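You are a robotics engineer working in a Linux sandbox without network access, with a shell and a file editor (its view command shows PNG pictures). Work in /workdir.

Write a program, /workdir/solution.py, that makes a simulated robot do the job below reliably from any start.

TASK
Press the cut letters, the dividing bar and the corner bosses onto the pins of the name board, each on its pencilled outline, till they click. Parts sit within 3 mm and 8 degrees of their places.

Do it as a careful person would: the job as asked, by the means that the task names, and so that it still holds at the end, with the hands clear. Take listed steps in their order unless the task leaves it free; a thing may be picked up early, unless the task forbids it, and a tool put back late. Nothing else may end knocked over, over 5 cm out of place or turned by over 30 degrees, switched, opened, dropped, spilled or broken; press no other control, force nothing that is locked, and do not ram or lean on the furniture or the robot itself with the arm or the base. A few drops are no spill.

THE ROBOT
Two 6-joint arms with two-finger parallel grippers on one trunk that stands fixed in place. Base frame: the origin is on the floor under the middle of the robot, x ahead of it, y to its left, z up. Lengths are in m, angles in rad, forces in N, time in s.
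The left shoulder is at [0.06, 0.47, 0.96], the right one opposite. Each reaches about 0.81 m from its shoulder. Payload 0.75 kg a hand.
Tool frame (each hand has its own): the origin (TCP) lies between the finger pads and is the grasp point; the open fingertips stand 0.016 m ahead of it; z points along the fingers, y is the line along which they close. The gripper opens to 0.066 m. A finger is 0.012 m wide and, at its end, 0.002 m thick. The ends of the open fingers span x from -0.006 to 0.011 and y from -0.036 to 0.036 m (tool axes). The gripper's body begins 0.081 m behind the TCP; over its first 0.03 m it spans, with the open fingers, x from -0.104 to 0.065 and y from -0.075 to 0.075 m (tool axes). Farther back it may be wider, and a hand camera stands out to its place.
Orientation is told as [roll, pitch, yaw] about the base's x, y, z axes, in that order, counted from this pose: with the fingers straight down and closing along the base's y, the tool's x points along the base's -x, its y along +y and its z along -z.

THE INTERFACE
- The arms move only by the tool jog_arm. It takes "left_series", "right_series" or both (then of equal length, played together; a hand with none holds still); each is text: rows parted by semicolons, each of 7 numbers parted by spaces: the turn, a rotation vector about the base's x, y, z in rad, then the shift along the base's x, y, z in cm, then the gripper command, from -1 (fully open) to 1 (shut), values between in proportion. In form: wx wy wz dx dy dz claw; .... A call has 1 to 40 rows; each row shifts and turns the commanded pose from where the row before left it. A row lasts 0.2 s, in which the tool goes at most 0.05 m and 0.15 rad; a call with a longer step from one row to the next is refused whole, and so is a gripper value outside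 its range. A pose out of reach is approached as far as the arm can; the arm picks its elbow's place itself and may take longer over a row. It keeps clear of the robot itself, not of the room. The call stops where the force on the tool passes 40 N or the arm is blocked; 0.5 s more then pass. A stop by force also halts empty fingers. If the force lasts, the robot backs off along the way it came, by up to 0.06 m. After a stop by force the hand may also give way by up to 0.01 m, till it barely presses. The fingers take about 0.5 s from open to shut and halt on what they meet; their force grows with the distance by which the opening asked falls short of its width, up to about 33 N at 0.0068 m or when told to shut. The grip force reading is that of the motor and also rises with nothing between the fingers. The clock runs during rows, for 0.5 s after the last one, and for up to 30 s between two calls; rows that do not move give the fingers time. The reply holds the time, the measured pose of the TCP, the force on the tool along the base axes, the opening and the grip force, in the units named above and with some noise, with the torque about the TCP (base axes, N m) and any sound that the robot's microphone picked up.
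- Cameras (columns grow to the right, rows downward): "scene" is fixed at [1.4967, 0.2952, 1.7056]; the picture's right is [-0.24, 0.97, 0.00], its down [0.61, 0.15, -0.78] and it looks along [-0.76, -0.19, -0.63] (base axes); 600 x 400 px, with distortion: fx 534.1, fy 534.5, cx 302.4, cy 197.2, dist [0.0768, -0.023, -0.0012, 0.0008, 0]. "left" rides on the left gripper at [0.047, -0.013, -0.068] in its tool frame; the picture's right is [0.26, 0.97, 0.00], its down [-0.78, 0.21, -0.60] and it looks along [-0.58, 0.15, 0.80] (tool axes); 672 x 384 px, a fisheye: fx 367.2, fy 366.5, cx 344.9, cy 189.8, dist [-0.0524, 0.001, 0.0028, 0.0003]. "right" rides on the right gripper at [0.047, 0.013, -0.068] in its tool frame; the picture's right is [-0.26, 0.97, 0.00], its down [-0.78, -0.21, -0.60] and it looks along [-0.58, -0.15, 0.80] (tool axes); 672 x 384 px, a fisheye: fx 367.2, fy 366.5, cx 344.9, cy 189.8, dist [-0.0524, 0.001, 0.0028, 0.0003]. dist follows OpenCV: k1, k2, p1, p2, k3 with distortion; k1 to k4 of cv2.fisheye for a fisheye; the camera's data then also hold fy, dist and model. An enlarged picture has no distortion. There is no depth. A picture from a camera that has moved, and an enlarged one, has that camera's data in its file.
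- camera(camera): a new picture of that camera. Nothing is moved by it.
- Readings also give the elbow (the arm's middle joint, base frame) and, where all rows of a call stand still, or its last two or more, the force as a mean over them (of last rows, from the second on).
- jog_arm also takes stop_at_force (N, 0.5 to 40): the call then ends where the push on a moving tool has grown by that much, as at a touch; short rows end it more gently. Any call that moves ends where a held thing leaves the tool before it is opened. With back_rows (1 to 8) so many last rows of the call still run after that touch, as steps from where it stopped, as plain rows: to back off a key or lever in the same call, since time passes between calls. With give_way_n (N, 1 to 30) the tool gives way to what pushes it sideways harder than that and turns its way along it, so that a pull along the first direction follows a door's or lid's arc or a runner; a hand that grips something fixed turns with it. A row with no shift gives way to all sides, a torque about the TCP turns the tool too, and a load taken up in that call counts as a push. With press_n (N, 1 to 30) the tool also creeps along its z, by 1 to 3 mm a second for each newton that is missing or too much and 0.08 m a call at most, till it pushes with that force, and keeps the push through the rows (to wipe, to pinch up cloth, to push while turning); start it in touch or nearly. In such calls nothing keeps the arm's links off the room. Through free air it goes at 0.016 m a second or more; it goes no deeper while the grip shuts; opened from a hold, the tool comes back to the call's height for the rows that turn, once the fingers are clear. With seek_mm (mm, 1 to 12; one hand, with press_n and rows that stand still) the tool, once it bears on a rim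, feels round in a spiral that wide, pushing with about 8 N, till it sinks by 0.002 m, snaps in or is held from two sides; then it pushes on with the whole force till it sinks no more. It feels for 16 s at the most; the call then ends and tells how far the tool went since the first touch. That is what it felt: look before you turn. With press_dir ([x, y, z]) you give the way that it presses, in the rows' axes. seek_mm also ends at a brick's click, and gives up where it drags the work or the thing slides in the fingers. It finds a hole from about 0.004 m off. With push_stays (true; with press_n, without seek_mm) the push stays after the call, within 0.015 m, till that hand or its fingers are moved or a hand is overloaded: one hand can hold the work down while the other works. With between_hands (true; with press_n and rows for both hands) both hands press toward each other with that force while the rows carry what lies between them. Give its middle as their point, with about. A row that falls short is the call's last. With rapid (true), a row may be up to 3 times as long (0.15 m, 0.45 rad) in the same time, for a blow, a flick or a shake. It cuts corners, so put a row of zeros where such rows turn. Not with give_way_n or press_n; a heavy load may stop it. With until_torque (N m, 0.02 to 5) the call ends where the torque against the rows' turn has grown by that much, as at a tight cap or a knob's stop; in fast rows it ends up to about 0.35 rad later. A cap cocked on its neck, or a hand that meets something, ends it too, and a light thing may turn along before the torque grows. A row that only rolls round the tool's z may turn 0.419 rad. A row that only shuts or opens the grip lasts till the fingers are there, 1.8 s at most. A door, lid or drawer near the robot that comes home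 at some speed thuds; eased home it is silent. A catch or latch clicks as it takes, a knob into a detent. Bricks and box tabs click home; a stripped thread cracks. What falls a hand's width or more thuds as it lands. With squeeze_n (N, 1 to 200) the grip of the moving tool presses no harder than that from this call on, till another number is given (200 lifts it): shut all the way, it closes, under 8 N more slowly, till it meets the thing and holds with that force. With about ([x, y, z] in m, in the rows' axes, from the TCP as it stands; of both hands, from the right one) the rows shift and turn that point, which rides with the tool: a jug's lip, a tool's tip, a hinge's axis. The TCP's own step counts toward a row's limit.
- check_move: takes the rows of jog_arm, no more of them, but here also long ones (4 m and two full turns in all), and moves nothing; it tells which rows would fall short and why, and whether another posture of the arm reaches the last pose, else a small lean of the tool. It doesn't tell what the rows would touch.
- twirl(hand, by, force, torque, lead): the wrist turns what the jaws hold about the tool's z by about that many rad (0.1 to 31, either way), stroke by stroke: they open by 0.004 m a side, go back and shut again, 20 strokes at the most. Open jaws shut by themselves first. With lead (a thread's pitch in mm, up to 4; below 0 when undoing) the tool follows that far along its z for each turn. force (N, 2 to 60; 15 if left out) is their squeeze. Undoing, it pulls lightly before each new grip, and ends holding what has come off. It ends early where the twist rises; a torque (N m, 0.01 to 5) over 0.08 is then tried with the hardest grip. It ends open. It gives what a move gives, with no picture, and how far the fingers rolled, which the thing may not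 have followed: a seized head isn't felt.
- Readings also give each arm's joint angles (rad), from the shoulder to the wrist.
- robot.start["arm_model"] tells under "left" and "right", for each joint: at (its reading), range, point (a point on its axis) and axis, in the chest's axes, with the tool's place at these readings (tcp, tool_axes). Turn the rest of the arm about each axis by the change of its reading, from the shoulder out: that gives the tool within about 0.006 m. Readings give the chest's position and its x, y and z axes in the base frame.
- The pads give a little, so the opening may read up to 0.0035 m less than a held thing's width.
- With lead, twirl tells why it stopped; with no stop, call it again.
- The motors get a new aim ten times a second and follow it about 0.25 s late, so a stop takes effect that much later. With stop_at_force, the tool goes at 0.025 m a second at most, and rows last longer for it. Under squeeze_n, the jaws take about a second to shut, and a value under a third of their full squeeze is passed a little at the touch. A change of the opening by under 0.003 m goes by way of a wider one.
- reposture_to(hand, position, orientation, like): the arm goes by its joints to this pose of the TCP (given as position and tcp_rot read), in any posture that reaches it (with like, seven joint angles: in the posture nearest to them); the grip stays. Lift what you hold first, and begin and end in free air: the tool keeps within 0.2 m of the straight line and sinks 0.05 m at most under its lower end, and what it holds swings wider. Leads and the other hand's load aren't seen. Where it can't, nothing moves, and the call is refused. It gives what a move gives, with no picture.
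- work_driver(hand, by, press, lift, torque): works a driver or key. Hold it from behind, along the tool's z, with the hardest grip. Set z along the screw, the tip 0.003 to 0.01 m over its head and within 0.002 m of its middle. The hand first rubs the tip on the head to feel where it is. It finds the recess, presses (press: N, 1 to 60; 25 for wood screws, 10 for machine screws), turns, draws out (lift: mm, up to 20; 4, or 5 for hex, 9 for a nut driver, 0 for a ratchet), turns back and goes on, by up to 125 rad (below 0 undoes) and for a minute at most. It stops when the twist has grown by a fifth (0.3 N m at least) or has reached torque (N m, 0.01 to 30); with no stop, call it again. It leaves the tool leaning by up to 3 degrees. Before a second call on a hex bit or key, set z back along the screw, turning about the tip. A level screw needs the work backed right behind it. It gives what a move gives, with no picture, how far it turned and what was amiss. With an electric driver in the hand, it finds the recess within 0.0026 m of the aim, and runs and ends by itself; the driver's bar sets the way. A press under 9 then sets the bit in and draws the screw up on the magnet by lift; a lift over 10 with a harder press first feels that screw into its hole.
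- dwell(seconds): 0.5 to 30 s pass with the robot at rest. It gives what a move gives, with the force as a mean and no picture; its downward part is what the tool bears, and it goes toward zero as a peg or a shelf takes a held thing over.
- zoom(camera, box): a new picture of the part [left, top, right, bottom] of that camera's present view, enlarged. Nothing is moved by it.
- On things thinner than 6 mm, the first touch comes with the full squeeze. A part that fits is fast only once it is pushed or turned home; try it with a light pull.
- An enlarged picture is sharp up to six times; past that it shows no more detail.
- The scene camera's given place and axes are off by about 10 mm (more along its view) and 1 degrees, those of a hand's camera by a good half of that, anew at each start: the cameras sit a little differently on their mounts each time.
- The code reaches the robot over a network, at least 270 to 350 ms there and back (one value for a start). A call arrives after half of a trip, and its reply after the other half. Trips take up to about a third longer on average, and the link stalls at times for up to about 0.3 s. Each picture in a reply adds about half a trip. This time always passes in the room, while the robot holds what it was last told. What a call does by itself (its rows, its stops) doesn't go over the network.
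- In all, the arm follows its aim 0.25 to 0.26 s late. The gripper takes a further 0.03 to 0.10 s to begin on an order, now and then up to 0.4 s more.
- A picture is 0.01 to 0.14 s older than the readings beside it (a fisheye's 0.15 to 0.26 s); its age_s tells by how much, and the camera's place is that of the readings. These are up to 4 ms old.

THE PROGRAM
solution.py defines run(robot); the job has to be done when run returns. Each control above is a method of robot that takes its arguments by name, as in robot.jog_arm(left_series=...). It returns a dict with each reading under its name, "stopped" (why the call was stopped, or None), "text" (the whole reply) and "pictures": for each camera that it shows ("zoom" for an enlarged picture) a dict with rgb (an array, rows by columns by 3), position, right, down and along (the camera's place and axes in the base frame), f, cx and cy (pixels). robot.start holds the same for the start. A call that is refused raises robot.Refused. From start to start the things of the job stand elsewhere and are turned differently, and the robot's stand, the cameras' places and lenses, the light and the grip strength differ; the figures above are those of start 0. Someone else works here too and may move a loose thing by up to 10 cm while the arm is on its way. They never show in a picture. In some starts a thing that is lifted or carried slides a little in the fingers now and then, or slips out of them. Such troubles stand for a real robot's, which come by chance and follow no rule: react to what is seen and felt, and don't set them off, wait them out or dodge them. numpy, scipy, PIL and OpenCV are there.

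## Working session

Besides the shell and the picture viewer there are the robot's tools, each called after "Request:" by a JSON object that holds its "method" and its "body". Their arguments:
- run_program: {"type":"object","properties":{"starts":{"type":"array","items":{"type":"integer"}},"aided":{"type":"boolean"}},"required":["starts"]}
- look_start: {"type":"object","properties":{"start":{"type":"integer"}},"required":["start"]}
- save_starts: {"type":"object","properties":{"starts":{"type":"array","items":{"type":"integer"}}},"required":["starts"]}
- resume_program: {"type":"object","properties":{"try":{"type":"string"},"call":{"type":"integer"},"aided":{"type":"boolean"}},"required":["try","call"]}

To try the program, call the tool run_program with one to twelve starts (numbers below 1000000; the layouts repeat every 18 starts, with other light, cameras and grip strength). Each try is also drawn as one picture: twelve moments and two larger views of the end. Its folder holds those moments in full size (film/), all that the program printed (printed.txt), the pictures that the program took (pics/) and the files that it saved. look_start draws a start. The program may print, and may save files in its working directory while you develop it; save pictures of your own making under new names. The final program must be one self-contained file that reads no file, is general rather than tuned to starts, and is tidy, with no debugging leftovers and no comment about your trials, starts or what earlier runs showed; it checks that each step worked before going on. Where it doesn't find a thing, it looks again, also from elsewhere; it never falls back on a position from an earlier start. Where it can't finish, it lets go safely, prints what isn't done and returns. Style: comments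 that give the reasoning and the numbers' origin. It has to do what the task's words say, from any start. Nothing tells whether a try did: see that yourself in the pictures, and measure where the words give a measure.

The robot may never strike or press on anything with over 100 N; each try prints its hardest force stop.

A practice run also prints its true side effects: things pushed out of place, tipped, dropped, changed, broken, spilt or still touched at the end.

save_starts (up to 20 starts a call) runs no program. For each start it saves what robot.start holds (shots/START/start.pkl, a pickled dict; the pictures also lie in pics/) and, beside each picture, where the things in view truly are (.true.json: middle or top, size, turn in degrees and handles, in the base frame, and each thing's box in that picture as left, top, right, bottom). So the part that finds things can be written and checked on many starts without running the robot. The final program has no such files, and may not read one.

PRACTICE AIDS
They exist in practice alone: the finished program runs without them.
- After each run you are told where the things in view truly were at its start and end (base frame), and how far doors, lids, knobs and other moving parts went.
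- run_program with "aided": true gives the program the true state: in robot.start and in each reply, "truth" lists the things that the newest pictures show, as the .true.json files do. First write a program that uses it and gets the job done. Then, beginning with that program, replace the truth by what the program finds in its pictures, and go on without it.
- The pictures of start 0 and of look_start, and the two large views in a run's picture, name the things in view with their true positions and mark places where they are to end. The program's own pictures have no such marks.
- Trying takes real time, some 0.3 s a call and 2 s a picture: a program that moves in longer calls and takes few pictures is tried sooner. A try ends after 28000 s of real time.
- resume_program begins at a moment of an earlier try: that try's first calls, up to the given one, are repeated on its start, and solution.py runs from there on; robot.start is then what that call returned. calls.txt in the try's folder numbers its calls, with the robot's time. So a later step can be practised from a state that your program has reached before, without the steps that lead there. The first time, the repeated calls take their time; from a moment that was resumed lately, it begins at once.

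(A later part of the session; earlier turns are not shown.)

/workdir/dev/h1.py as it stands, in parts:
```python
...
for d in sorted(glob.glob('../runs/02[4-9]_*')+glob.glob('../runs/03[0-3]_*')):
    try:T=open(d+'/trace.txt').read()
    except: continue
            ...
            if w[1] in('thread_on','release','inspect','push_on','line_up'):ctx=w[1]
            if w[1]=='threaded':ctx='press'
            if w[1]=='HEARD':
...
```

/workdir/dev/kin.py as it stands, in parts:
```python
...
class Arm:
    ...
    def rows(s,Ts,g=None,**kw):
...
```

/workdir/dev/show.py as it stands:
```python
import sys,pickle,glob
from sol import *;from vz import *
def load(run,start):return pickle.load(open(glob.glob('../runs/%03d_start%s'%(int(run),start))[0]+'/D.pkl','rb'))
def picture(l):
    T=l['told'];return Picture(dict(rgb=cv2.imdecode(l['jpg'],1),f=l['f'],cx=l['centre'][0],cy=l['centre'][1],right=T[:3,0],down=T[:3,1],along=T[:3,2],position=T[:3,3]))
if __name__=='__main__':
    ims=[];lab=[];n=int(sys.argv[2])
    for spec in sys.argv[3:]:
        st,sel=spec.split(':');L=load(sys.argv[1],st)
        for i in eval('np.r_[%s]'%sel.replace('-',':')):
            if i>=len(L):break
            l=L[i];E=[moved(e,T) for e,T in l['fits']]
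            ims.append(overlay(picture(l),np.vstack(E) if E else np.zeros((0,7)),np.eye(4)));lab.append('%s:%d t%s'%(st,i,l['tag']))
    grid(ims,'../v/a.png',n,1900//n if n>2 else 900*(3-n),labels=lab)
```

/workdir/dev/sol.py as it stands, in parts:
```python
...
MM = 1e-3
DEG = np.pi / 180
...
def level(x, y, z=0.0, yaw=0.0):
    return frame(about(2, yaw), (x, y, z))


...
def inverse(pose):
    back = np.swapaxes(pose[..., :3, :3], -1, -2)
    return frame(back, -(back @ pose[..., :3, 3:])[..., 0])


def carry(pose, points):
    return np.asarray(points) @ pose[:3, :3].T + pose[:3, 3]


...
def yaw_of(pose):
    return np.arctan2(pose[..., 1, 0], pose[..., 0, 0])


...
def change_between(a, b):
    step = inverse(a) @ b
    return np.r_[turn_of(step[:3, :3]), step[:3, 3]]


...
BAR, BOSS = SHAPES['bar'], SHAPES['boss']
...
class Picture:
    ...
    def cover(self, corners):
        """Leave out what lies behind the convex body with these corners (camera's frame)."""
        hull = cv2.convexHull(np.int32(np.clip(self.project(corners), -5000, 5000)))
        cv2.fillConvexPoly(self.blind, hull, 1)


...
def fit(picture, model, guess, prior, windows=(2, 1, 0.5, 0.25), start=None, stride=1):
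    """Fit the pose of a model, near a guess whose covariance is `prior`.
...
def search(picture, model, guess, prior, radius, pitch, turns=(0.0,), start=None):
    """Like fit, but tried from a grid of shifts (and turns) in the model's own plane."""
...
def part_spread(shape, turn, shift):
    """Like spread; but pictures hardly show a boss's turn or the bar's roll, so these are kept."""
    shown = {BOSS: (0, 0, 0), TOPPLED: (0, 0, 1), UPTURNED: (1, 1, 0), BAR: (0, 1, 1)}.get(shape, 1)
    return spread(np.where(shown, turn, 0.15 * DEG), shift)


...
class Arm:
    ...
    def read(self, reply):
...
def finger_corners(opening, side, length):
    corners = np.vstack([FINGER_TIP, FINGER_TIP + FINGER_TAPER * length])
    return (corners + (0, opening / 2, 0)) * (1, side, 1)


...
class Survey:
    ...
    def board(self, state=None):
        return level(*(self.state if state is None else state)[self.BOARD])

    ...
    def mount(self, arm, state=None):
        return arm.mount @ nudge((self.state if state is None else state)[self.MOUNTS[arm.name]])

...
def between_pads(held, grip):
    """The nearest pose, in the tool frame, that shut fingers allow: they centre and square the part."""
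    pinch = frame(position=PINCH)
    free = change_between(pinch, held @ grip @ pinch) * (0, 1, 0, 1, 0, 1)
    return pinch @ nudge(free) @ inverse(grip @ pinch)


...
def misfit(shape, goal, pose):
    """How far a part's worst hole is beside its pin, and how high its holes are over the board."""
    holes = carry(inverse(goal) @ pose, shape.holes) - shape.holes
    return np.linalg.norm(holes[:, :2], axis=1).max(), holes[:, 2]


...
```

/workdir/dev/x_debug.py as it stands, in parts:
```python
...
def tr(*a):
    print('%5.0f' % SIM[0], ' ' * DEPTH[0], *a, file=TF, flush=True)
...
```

View /workdir/v/a.png

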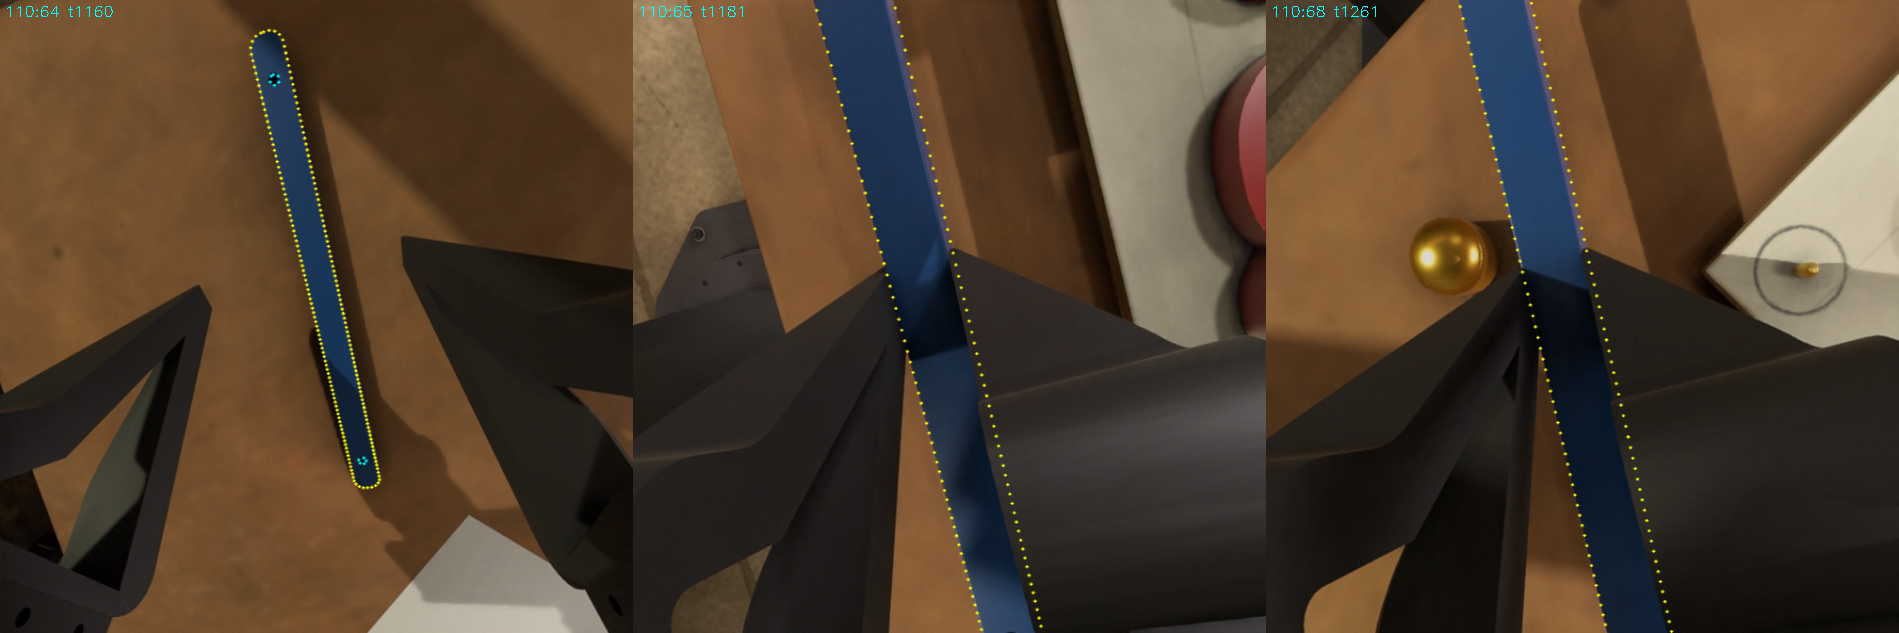

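```bash
cd /workdir/dev; python3 show.py 38 2 118:62-63 118:64-65 118:66-67 118:68-69; python3 - <<'E'
import cv2
im=cv2.imread('../v/a.png');print(im.shape)
E
```

```text
(1800, 1800, 3)
```

View /workdir/v/a.png

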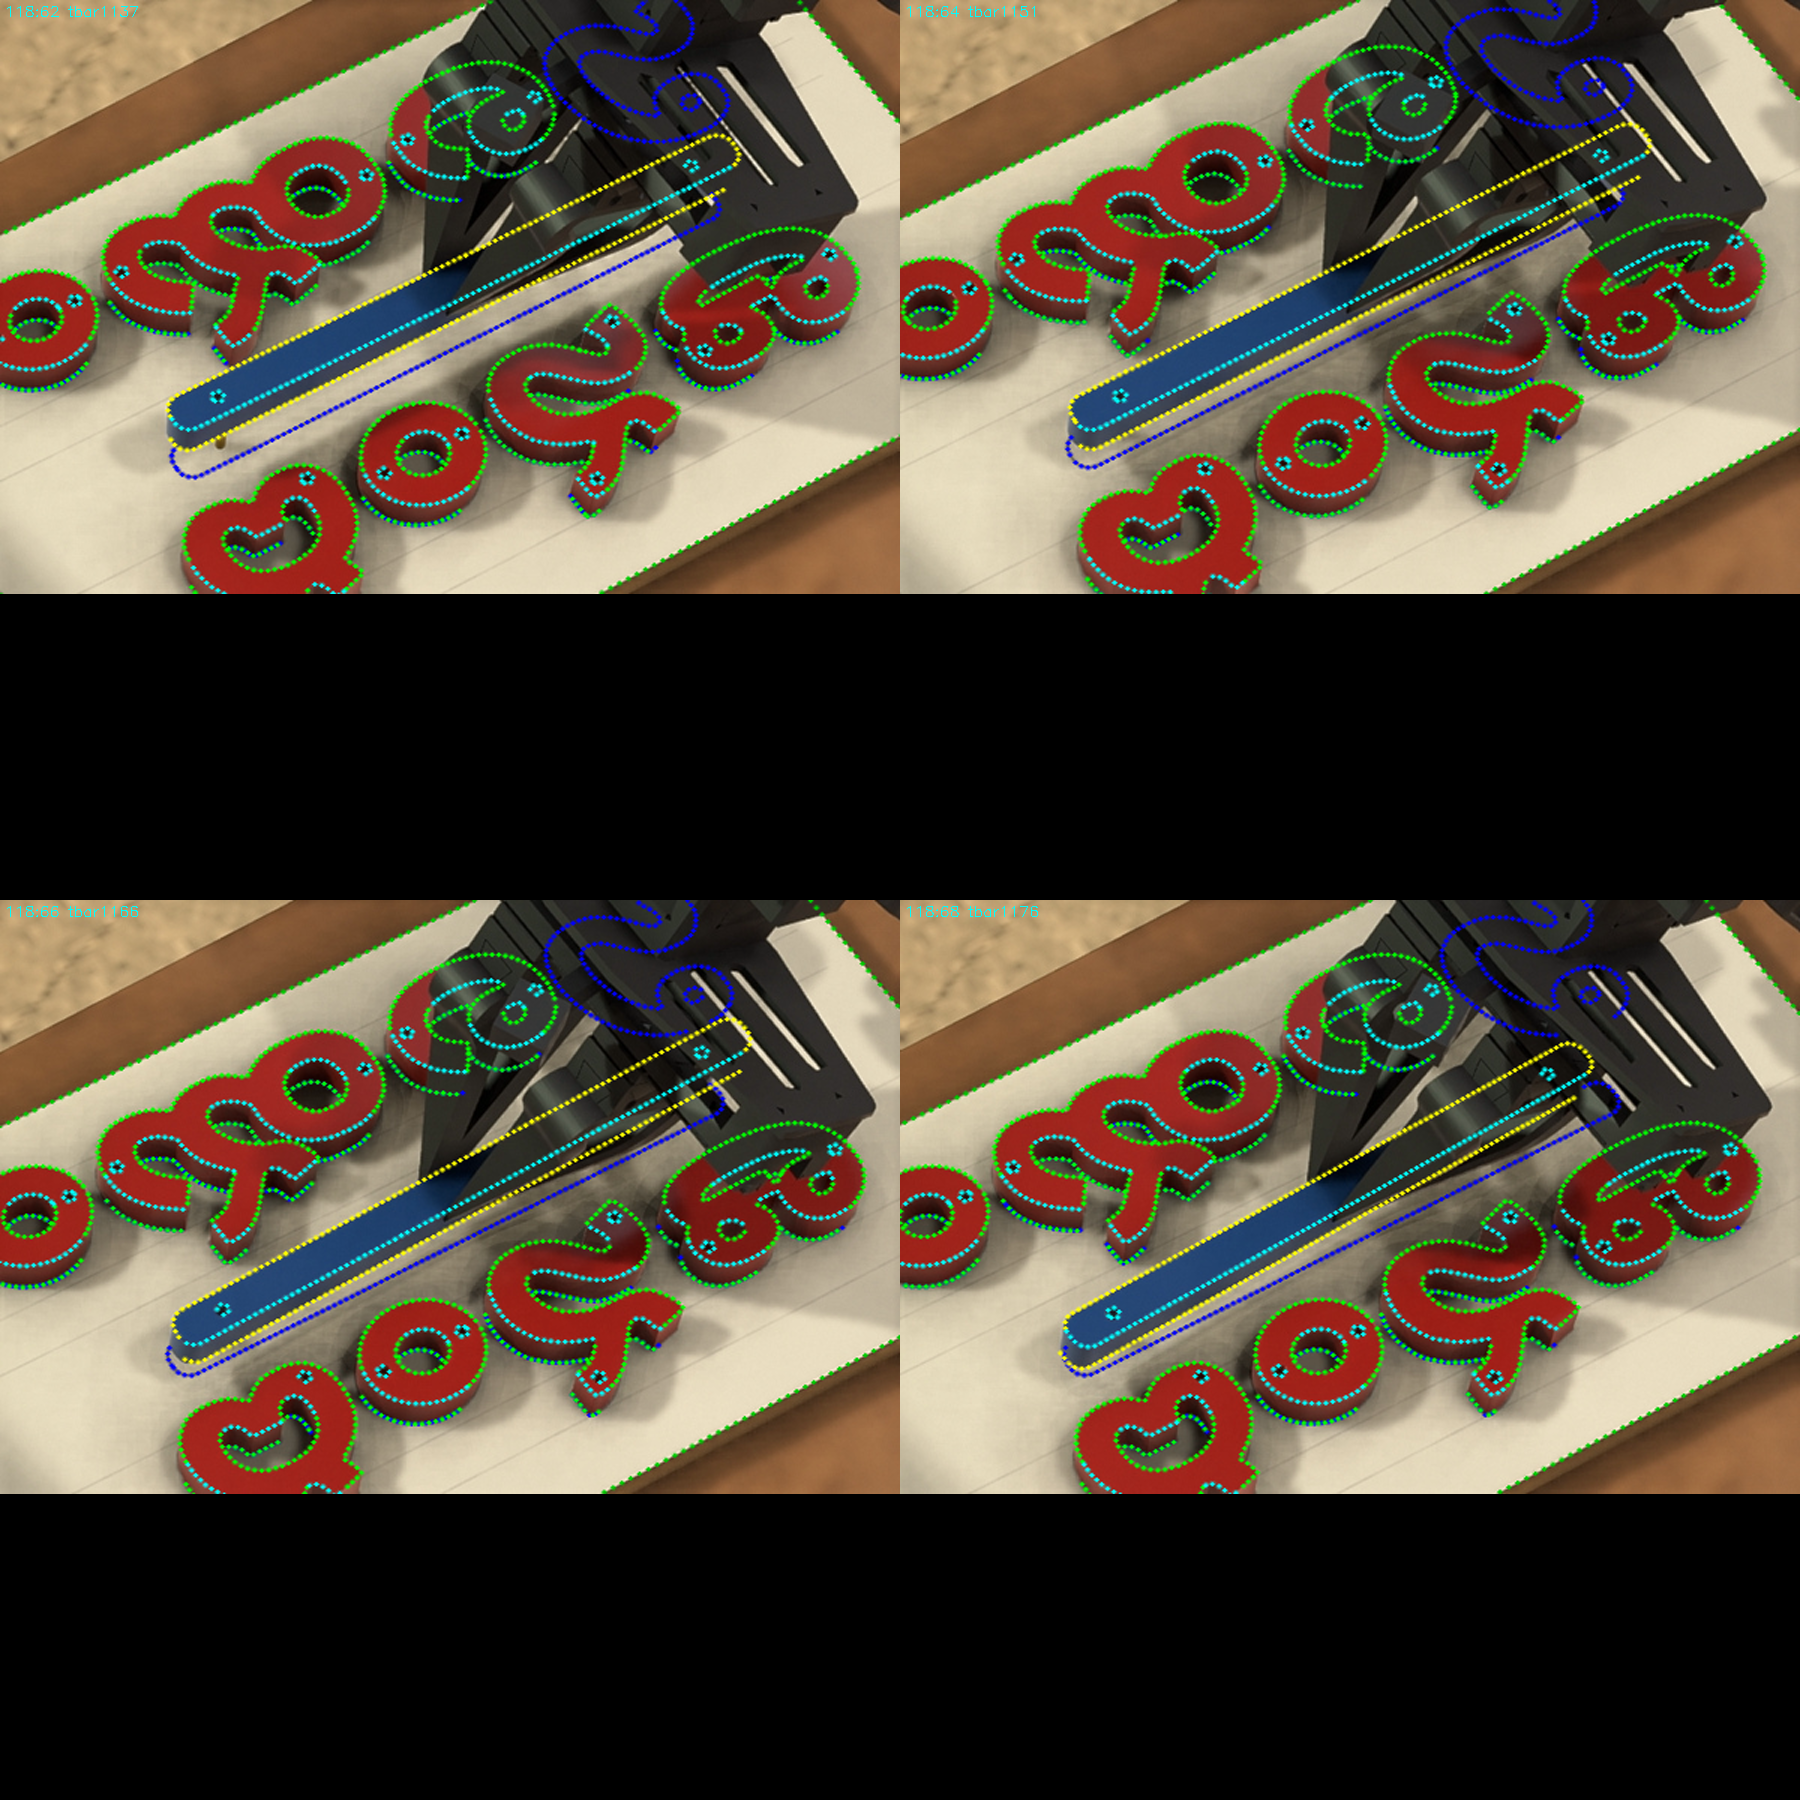

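```bash
cd /workdir/dev; ls ../runs/*/D.pkl | awk -F/ '{print substr($3,1,3)}' | uniq -c | tr '\n' ' '; cat > k5.py <<'E'
import sys,glob,pickle,re
from show import *
# Chains of (hand picture, scene picture) while the bar is held over its place
out=[]
for f in sorted(glob.glob('../runs/02[7-9]_*/D.pkl')+glob.glob('../runs/03[38]_*/D.pkl')):
    L=pickle.load(open(f,'rb'));tr=open(f.replace('D.pkl','trace.txt')).read().split('\n')
    chain=None
    for i,line in enumerate(tr):
        if 'carry_out =====' in line:
            chain=dict(name=f.split('/')[2],steps=[]) if ' bar ' in line and 'place 8' in line else None
            if chain:out.append(chain)
        m=re.search(r'pic (\d+) shares',line)
        if m and chain is not None:
            k=int(m.group(1));h,s=L[k-1],L[k]
            if h.get('held') is None:continue
            nxt=[x for x in tr[i+1:i+4] if 'threaded' in x]
            chain['steps'].append((h,s,bool(nxt and 'True' in nxt[0])))
out=[c for c in out if c['steps']]
print(len(out),[len(c['steps']) for c in out]);pickle.dump(out,open('bars.pkl','wb'))
E
python3 k5.py
cat > k6.py <<'E'
import sys,pickle
from show import *
from multiprocessing import Pool
C=pickle.load(open('bars.pkl','rb'))
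def run(a):
    c,(turn,zs,infl,mode)=a
    held=c['steps'][0][0]['held'];grip=inverse(held);first=held;rows=[]
    for h,s,eng in c['steps']:
        p=picture(h);mount=h['mount']
        for side in (-1,1):p.cover(carry(inverse(mount),finger_corners(h['opening']-MM,side,70*MM)))
        guess=inverse(mount)@between_pads(held,grip)
        prior=part_spread(BAR,turn*DEG,[2*MM,2*MM,zs*MM])
        r=fit(p,BAR.model,guess,prior,(2,1,.5,.5,.25))
        bcam=h['fits'][-1][1];pose=inverse(bcam)@r.pose
        sp=picture(s);board=s['fits'][0][1]
        cov=infl*r.cov
        if mode==1:cov=r.cov+np.diag([0,1*DEG,0,6*MM,0,4*MM])**2*infl
        pr=np.linalg.inv(np.linalg.inv(cov)+np.linalg.inv(part_spread(BAR,1.0,1.0)))
        g=board@pose
        b=max((fit(sp,BAR.model,g,pr,(3,2,1,.5,.5),g@level(x*MM,0)) for x in (0,-8,8)),key=lambda o:o.found)
        if b.share>.3:pose=inverse(board)@b.pose
        held=mount@bcam@pose
        home=level(0,0,0,0 if abs(yaw_of(pose))<1.5 else np.pi)
        be,he=misfit(BAR,home,pose)
        d=change_between(first,held)
        rows.append((d[1]/DEG,d[2]/DEG,d[5]/MM,be/MM,he.max()/MM,he.min()/MM,eng))
    return np.array(rows)
if __name__=='__main__':
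  with Pool(2) as P:
    for cfg in eval(sys.argv[1]):
        R=P.map(run,[(c,cfg) for c in C]);A=np.vstack(R);E=A[A[:,6]>0];F=np.vstack([r[:2] for r in R])
        print(cfg,'free tilt rms %.2f max %.1f yaw rms %.2f max %.1f z rms %.2f max %.1f'%tuple(v for k in (0,1,2) for v in (np.sqrt((F[:,k]**2).mean()),np.abs(F[:,k]).max())),
              '| all tilt max %.1f yaw max %.1f'%(np.abs(A[:,0]).max(),np.abs(A[:,1]).max()),'| engaged n %d beside mean %.2f max %.2f hmax %.1f hmin %.1f'%(len(E),E[:,3].mean(),E[:,3].max(),E[:,4].max(),E[:,5].min()),flush=True)
E
OMP_NUM_THREADS=1 python3 k6.py "[(1.5,2,16,0),(1.5,2,4,0),(1.5,2,1,0),(1.5,.4,16,0),(1.5,.4,4,0),(1.5,.4,1,1),(.7,.4,1,1),(.7,.4,.25,1),(1.5,2,1,1)]"
```

```text
      1 004       1 005       1 008       1 009       2 010       2 011       2 012       3 013       9 014       9 015       3 016       6 018      12 019       6 023      10 027       4 028       6 029       3 030       6 031       3 032      10 033       1 034       1 035       3 038 27 [5, 3, 5, 5, 4, 5, 5, 3, 3, 4, 9, 10, 11, 4, 5, 3, 5, 5, 3, 4, 5, 5, 4, 4, 4, 10, 10]
(1.5, 2, 16, 0) free tilt rms 1.28 max 4.9 yaw rms 0.46 max 2.1 z rms 2.06 max 6.1 | all tilt max 7.5 yaw max 3.0 | engaged n 23 beside mean 0.48 max 1.01 hmax 3.8 hmin 0.1
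(1.5, 2, 4, 0) free tilt rms 1.26 max 4.7 yaw rms 0.43 max 1.9 z rms 2.01 max 6.1 | all tilt max 7.3 yaw max 2.7 | engaged n 23 beside mean 0.41 max 0.75 hmax 3.7 hmin 0.2
(1.5, 2, 1, 0) free tilt rms 1.25 max 4.3 yaw rms 0.41 max 1.6 z rms 2.03 max 6.1 | all tilt max 7.0 yaw max 1.6 | engaged n 23 beside mean 0.42 max 0.78 hmax 3.8 hmin -0.8
(1.5, 0.4, 16, 0) free tilt rms 1.27 max 4.9 yaw rms 0.46 max 2.1 z rms 2.02 max 6.1 | all tilt max 7.5 yaw max 2.9 | engaged n 23 beside mean 0.46 max 1.01 hmax 3.6 hmin 0.2
(1.5, 0.4, 4, 0) free tilt rms 1.30 max 4.7 yaw rms 0.46 max 1.9 z rms 1.96 max 6.1 | all tilt max 9.7 yaw max 2.9 | engaged n 23 beside mean 0.40 max 0.75 hmax 3.7 hmin 0.2
(1.5, 0.4, 1, 1) free tilt rms 1.24 max 4.4 yaw rms 0.44 max 1.7 z rms 1.94 max 6.0 | all tilt max 7.2 yaw max 1.7 | engaged n 23 beside mean 0.54 max 0.90 hmax 4.6 hmin 0.3
(0.7, 0.4, 1, 1) free tilt rms 1.07 max 3.7 yaw rms 0.36 max 0.8 z rms 1.94 max 6.0 | all tilt max 6.8 yaw max 0.9 | engaged n 23 beside mean 0.51 max 0.87 hmax 4.4 hmin 0.3
(0.7, 0.4, 0.25, 1) free tilt rms 1.07 max 3.7 yaw rms 0.35 max 0.7 z rms 1.94 max 6.0 | all tilt max 6.8 yaw max 0.9 | engaged n 23 beside mean 0.50 max 0.86 hmax 4.4 hmin 0.3
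(1.5, 2, 1, 1) free tilt rms 1.23 max 4.5 yaw rms 0.42 max 1.7 z rms 2.12 max 6.2 | all tilt max 7.2 yaw max 1.7 | engaged n 23 beside mean 0.59 max 1.02 hmax 3.5 hmin -0.1
```

```bash
cd /workdir/dev; sed -i 's/prior=part_spread(BAR,turn\*DEG,/prior=part_spread(BAR,np.array(turn)*DEG,/' k6.py; cat >> k6.py <<'E'
        if len(sys.argv)>2:
            for c,r in zip(C,R):
                if '118' in c['name'] or np.abs(r[:,0]).max()>3:print('  ',c['name'],'tilt',r[:,0].round(1),'yaw',r[:,1].round(1),'z',r[:,2].round(0),int(r[-1,6]))
E
OMP_NUM_THREADS=1 python3 k6.py "[((1,1.5,.2),2,4,0),((1,1.5,.4),1,2,0),((1,1,.2),1,2,0),((1,.7,.2),1,4,0),((1,.7,.3),.4,4,0),((1,.5,.15),.4,16,0)]";  OMP_NUM_THREADS=1 python3 k6.py "[(1.5,2,16,0),((1,.7,.2),.4,4,0)]" v
```

```text
((1, 1.5, 0.2), 2, 4, 0) free tilt rms 1.24 max 4.4 yaw rms 0.39 max 1.7 z rms 2.00 max 6.1 | all tilt max 7.2 yaw max 1.7 | engaged n 23 beside mean 0.42 max 0.82 hmax 4.8 hmin 0.2
((1, 1.5, 0.4), 1, 2, 0) free tilt rms 1.24 max 4.4 yaw rms 0.40 max 1.7 z rms 2.01 max 6.1 | all tilt max 7.1 yaw max 1.7 | engaged n 23 beside mean 0.41 max 0.73 hmax 4.5 hmin -0.1
((1, 1, 0.2), 1, 2, 0) free tilt rms 1.09 max 3.7 yaw rms 0.31 max 0.7 z rms 1.99 max 6.1 | all tilt max 6.9 yaw max 0.8 | engaged n 23 beside mean 0.42 max 0.86 hmax 4.8 hmin 0.1
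((1, 0.7, 0.2), 1, 4, 0) free tilt rms 1.23 max 4.3 yaw rms 0.39 max 1.7 z rms 2.00 max 6.1 | all tilt max 7.1 yaw max 1.7 | engaged n 23 beside mean 0.42 max 0.81 hmax 4.8 hmin 0.2
((1, 0.7, 0.3), 0.4, 4, 0) free tilt rms 1.23 max 4.4 yaw rms 0.41 max 1.8 z rms 1.95 max 6.1 | all tilt max 7.2 yaw max 1.8 | engaged n 23 beside mean 0.41 max 0.71 hmax 4.3 hmin 0.2
((1, 0.5, 0.15), 0.4, 16, 0) free tilt rms 1.24 max 4.7 yaw rms 0.41 max 1.9 z rms 1.96 max 6.1 | all tilt max 7.4 yaw max 1.9 | engaged n 23 beside mean 0.48 max 0.97 hmax 4.1 hmin 0.1
(1.5, 2, 16, 0) free tilt rms 1.28 max 4.9 yaw rms 0.46 max 2.1 z rms 2.06 max 6.1 | all tilt max 7.5 yaw max 3.0 | engaged n 23 beside mean 0.48 max 1.01 hmax 3.8 hmin 0.1
   029_start19 tilt [-3.1 -3.1 -3.2 -3.2 -3.3 -3.  -3.1 -2.9 -2.7 -2.6] yaw [-0.5 -0.4 -0.3 -0.2 -0.2 -0.3 -0.1 -0.2 -0.2 -0.2] z [3. 3. 3. 3. 3. 3. 4. 3. 3. 3.] 0
   029_start19 tilt [-3.6 -3.5 -3.5 -3.3 -2.8 -2.9 -2.7 -2.7 -2.7 -2.3 -2.1] yaw [-0.1 -0.1 -0.1 -0.1 -0.1 -0.  -0.  -0.  -0.  -0.  -0. ] z [2. 4. 4. 3. 3. 4. 3. 3. 3. 3. 3.] 0
   038_start118 tilt [ 1.2  4.9  4.2 -0.   0.2  0.5  2.6  7.5 -1.6 -1.4] yaw [-0.4 -2.1 -0.6  1.8  1.7  1.5  1.1 -0.9  3.   2.9] z [-0.  1. -0. -2. -3. -2. -1.  1. -3. -3.] 0
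   038_start118 tilt [ 1.6 -0.2  0.4 -2.4 -3.3  0.5 -0.5  0.9  1.   0.7] yaw [-0.6  0.7  0.4  1.7  2.9  0.9  1.2  0.5  0.6  0.7] z [-0. -1. -1.  1. -2.  0. -1. -1. -1. -1.] 1
((1, 0.7, 0.2), 0.4, 4, 0) free tilt rms 1.22 max 4.2 yaw rms 0.39 max 1.7 z rms 1.95 max 6.1 | all tilt max 7.1 yaw max 1.7 | engaged n 23 beside mean 0.42 max 0.83 hmax 4.8 hmin 0.2
   029_start19 tilt [-3.2 -3.2 -3.2 -3.3 -3.3 -3.1 -3.2 -3.  -2.8 -2.7] yaw [-0.4 -0.3 -0.2 -0.1 -0.2 -0.2 -0.1 -0.1 -0.  -0. ] z [3. 3. 3. 3. 3. 3. 3. 3. 3. 3.] 0
   029_start19 tilt [-3.7 -3.6 -3.5 -3.3 -2.8 -2.8 -2.7 -2.7 -2.7 -2.3 -2.1] yaw [-0.1 -0.  -0.  -0.  -0.1  0.   0.   0.   0.   0.   0. ] z [2. 3. 3. 3. 3. 3. 3. 3. 3. 3. 3.] 0
   038_start118 tilt [1.  4.2 3.8 4.7 5.5 5.7 4.6 7.1 5.8 5.3] yaw [-0.3 -1.7 -0.4 -0.1 -0.4 -0.5  0.1 -0.8 -0.1  0.1] z [0. 1. 0. 1. 0. 1. 1. 1. 1. 1.] 0
   038_start118 tilt [ 0.5  1.1  1.1 -0.   2.5  1.8  1.8  1.7  1.6  1.9] yaw [-0.1  0.1  0.1  0.5  0.2  0.2  0.1  0.1  0.3  0.2] z [-0. -0. -0.  2.  1.  1.  0. -0.  0.  0.] 1
```

```bash
cd /workdir/dev; grep -l "did not shut" ../runs/*/trace.txt | while read f; do echo "== $f"; grep -B14 "!! take the fingers did not shut" $f | grep "=====" | cut -c1-150; done | tail -40; echo; echo stretched takes:; grep -h "=====" ../runs/0{27,31,33,38}_*/trace.txt | awk '{for(i=1;i<=NF;i++)if($i=="lean")l=$(i+1); c[l]++} END{for(k in c)print k,c[k]}'; grep -h "=====" ../runs/0{19,23,27,31,33,38}_*/trace.txt | grep -E "lean 4[0-9]" | cut -c1-130; awk '$2>764 && $2<790' ../runs/038_start118/calls.txt; sed -n 80,140p x_debug.py | cut -c1-260
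```

```text
== ../runs/027_start65/trace.txt
  341  carry_out ===== left ni cost 1.2 place 4 from [464.1   58.97 754.11] to [-101.   -47.5    0. ] lean 17 real 526
== ../runs/031_start22/trace.txt
 1739  carry_out ===== left bar cost 2.8 place 8 from [500.52 107.34 765.28] to [0. 0. 0.] lean 39 real 1579
 2034  carry_out ===== left bar cost 6.0 place 8 from [495.87  99.89 761.21] to [0. 0. 0.] lean 24 real 1808
== ../runs/038_start118/trace.txt
  750  carry_out ===== left ni cost 5.5 place 4 from [621.12  41.55 742.31] to [-101.   -47.5    0. ] lean 39 real 1178

stretched takes:
10 11
17 49
24 66
30 293
35 46
39 87
43 2
46 7
 1032  carry_out ===== right boss cost 16.2 place 12 from [617.94   0.42 741.94] to [146. -80.   0.] lean 46 real 1233
  118  carry_out ===== right o cost 9.6 place 7 from [ 720.3  -194.98  741.74] to [109.3 -57.4   0. ] lean 43 real 193
 1379  carry_out ===== right boss cost 11.2 place 10 from [422.25   0.1  743.02] to [146.  80.   0.] lean 46 real 1621
 1437  carry_out ===== right boss cost 9.0 place None from [652.95 -82.58 742.7 ] to [196.11 -83.8  -12.  ] lean 46 real 1679
 2455  carry_out ===== right boss cost 9.0 place 10 from [655.52 -85.19 738.84] to [146.  80.   0.] lean 46 real 2187
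  585  carry_out ===== right da cost 9.4 place 3 from [ 508.17 -113.48  739.82] to [85.9 47.   0. ] lean 46 real 604
 1588  carry_out ===== right boss cost 8.8 place 10 from [654.58 -83.36 740.74] to [146.  80.   0.] lean 46 real 1399
 1166  carry_out ===== right boss cost 14.8 place 12 from [617.38  -0.59 742.22] to [146. -80.   0.] lean 46 real 1147
  124  carry_out ===== right o cost 8.7 place 7 from [ 720.63 -192.66  742.95] to [109.3 -57.4   0. ] lean 43 real 283
460 765.8 s jog_arm
461 766.1 s zoom
462 769.1 s jog_arm
463 770.6 s jog_arm
464 772.0 s jog_arm
465 773.4 s jog_arm
466 774.9 s jog_arm
467 776.3 s jog_arm
468 777.7 s jog_arm
469 779.1 s jog_arm
470 780.5 s jog_arm
471 782.0 s jog_arm
472 783.4 s jog_arm
473 784.8 s jog_arm
474 786.0 s jog_arm
475 787.8 s jog_arm
    finally: del h.arm.play
Hand.press = _press
hook(Job, 'carry_out', before=lambda j, l: '===== %s %s cost %.1f place %s from %s to %s lean %.0f real %.0f' % (l.arm.name, l.part.shape.name, l.cost, l.place, l.start[:3, 3] * 1e3, l.goal[:3, 3] * 1e3, 180 - tilt_of(l.grip) / DEG, time.time() - T0))
def _stock(r, j, p, seen):
    tr('  stock', [(q.shape.name, *np.round(q.pose[:3, 3] * 1e3).astype(int).tolist(), int(yaw_of(q.pose) / DEG)) for q in j.bench.loose], 'missing', [s.name for s in j.missing()], 'board', j.survey.state[36:] * 1e3)
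    LOG.append(dict(tag='scene%d' % SIM[0], jpg=cv2.imencode('.jpg', np.uint8(np.clip(p.rgb, 0, 255)), [1, 95])[1], f=p.f, centre=p.centre, told=p.told, camera=j.survey.scene_camera, board=j.survey.board(),
                    seated=[(q.shape.name, q.pose) for q in j.bench.seated.values()],
                    fits=[(np.float32(q.shape.model(inverse(j.survey.scene_camera) @ q.pose)[::3]), inverse(j.survey.scene_camera) @ q.pose) for q in j.bench.loose]))
    tr('  pic', len(LOG) - 1)
hook(Job, 'take_stock', _stock)
hook(Job, 'draw_nearer', lambda r, j, h, d: tr('  board off', (j.survey.board() - j.survey.scene_camera @ j.first_seen)[:2, 3] * 1e3), quiet=True)
hook(Bench, 'best_slide', lambda r, *a: r is None or tr('  slid', r * 1e3), quiet=True)
for n in ('scene', 'measure_all'): hook(Job, n)
hook(Job, 'look_around', before=lambda j, s: 'MISSING %s' % [s.name for s in j.missing()] if j.missing() else '')
_run0 = run
def run(robot):
    try: _run0(robot)
    finally:
        pickle.dump(LOG, open('D.pkl', 'wb')); print('sim %.0f real %.0f' % (SIM[0], time.time() - T0))
```

```bash
cd /workdir/dev; OMP_NUM_THREADS=1 python3 k6.py "[((1,1,.2),2,2,0),((1,1,.2),2,1,0),((1,1,.2),2,3,0),((1,1.5,.2),2,1,0),((1,1.5,.2),2,2,0),((1,.8,.2),2,2,0)]"
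cat > k7.py <<'E'
import sys,glob,pickle,re
from show import *
# inspect of a seated bar: the truth is zero
rows={k:[] for k in (16,4,2,1)}
for f in sorted(glob.glob('../runs/02[7-9]_*/D.pkl')+glob.glob('../runs/03[38]_*/D.pkl')):
    L=pickle.load(open(f,'rb'));tr=open(f.replace('D.pkl','trace.txt')).read().split('\n')
    for i,line in enumerate(tr):
        m=re.search(r'pic (\d+) shares',line)
        if m and any('FINAL' in x for x in tr[i+1:i+3]):
            s=L[int(m.group(1))];sp=picture(s);board=s['fits'][0][1]
            for k in rows:
                pr=np.linalg.inv(np.linalg.inv(k*s['cov'])+np.linalg.inv(part_spread(BAR,1.0,1.0)));g=board@s['pose']
                b=max((fit(sp,BAR.model,g,pr,(3,2,1,.5,.5),g@level(x*MM,0)) for x in (0,-8,8)),key=lambda o:o.found)
                pose=inverse(board)@b.pose if b.share>.3 else s['pose']
                be,he=misfit(BAR,level(0,0,0,0 if abs(yaw_of(pose))<1.5 else np.pi),pose);rows[k].append((be/MM,he.mean()/MM,np.abs(he).max()/MM))
for k,r in rows.items():r=np.array(r);print(k,len(r),'mean',r.mean(0).round(2),'max',r.max(0).round(2))
E
python3 k7.py
```

```text
((1, 1, 0.2), 2, 2, 0) free tilt rms 1.09 max 3.7 yaw rms 0.31 max 0.7 z rms 2.00 max 6.1 | all tilt max 6.9 yaw max 0.8 | engaged n 23 beside mean 0.42 max 0.86 hmax 4.8 hmin 0.0
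((1, 1, 0.2), 2, 1, 0) free tilt rms 1.10 max 3.7 yaw rms 0.32 max 0.7 z rms 2.02 max 6.1 | all tilt max 6.5 yaw max 0.8 | engaged n 23 beside mean 0.43 max 0.85 hmax 4.7 hmin -0.5
((1, 1, 0.2), 2, 3, 0) free tilt rms 1.23 max 4.2 yaw rms 0.38 max 1.6 z rms 2.00 max 6.1 | all tilt max 7.1 yaw max 1.6 | engaged n 23 beside mean 0.42 max 0.85 hmax 4.9 hmin 0.2
((1, 1.5, 0.2), 2, 1, 0) free tilt rms 1.11 max 3.8 yaw rms 0.32 max 0.7 z rms 2.02 max 6.1 | all tilt max 6.6 yaw max 0.8 | engaged n 23 beside mean 0.44 max 0.91 hmax 4.9 hmin -0.5
((1, 1.5, 0.2), 2, 2, 0) free tilt rms 1.10 max 3.7 yaw rms 0.31 max 0.7 z rms 2.00 max 6.1 | all tilt max 6.9 yaw max 0.8 | engaged n 23 beside mean 0.42 max 0.88 hmax 4.9 hmin 0.1
((1, 0.8, 0.2), 2, 2, 0) free tilt rms 1.09 max 3.7 yaw rms 0.31 max 0.7 z rms 2.00 max 6.1 | all tilt max 6.8 yaw max 0.8 | engaged n 23 beside mean 0.42 max 0.83 hmax 4.8 hmin 0.0
16 23 mean [ 0.23 -0.09  0.22] max [0.47 0.09 0.63]
4 23 mean [ 0.22 -0.08  0.21] max [0.45 0.09 0.7 ]
2 23 mean [ 0.22 -0.09  0.22] max [0.47 0.1  0.79]
1 23 mean [ 0.23 -0.11  0.25] max [0.5  0.1  0.95]
```

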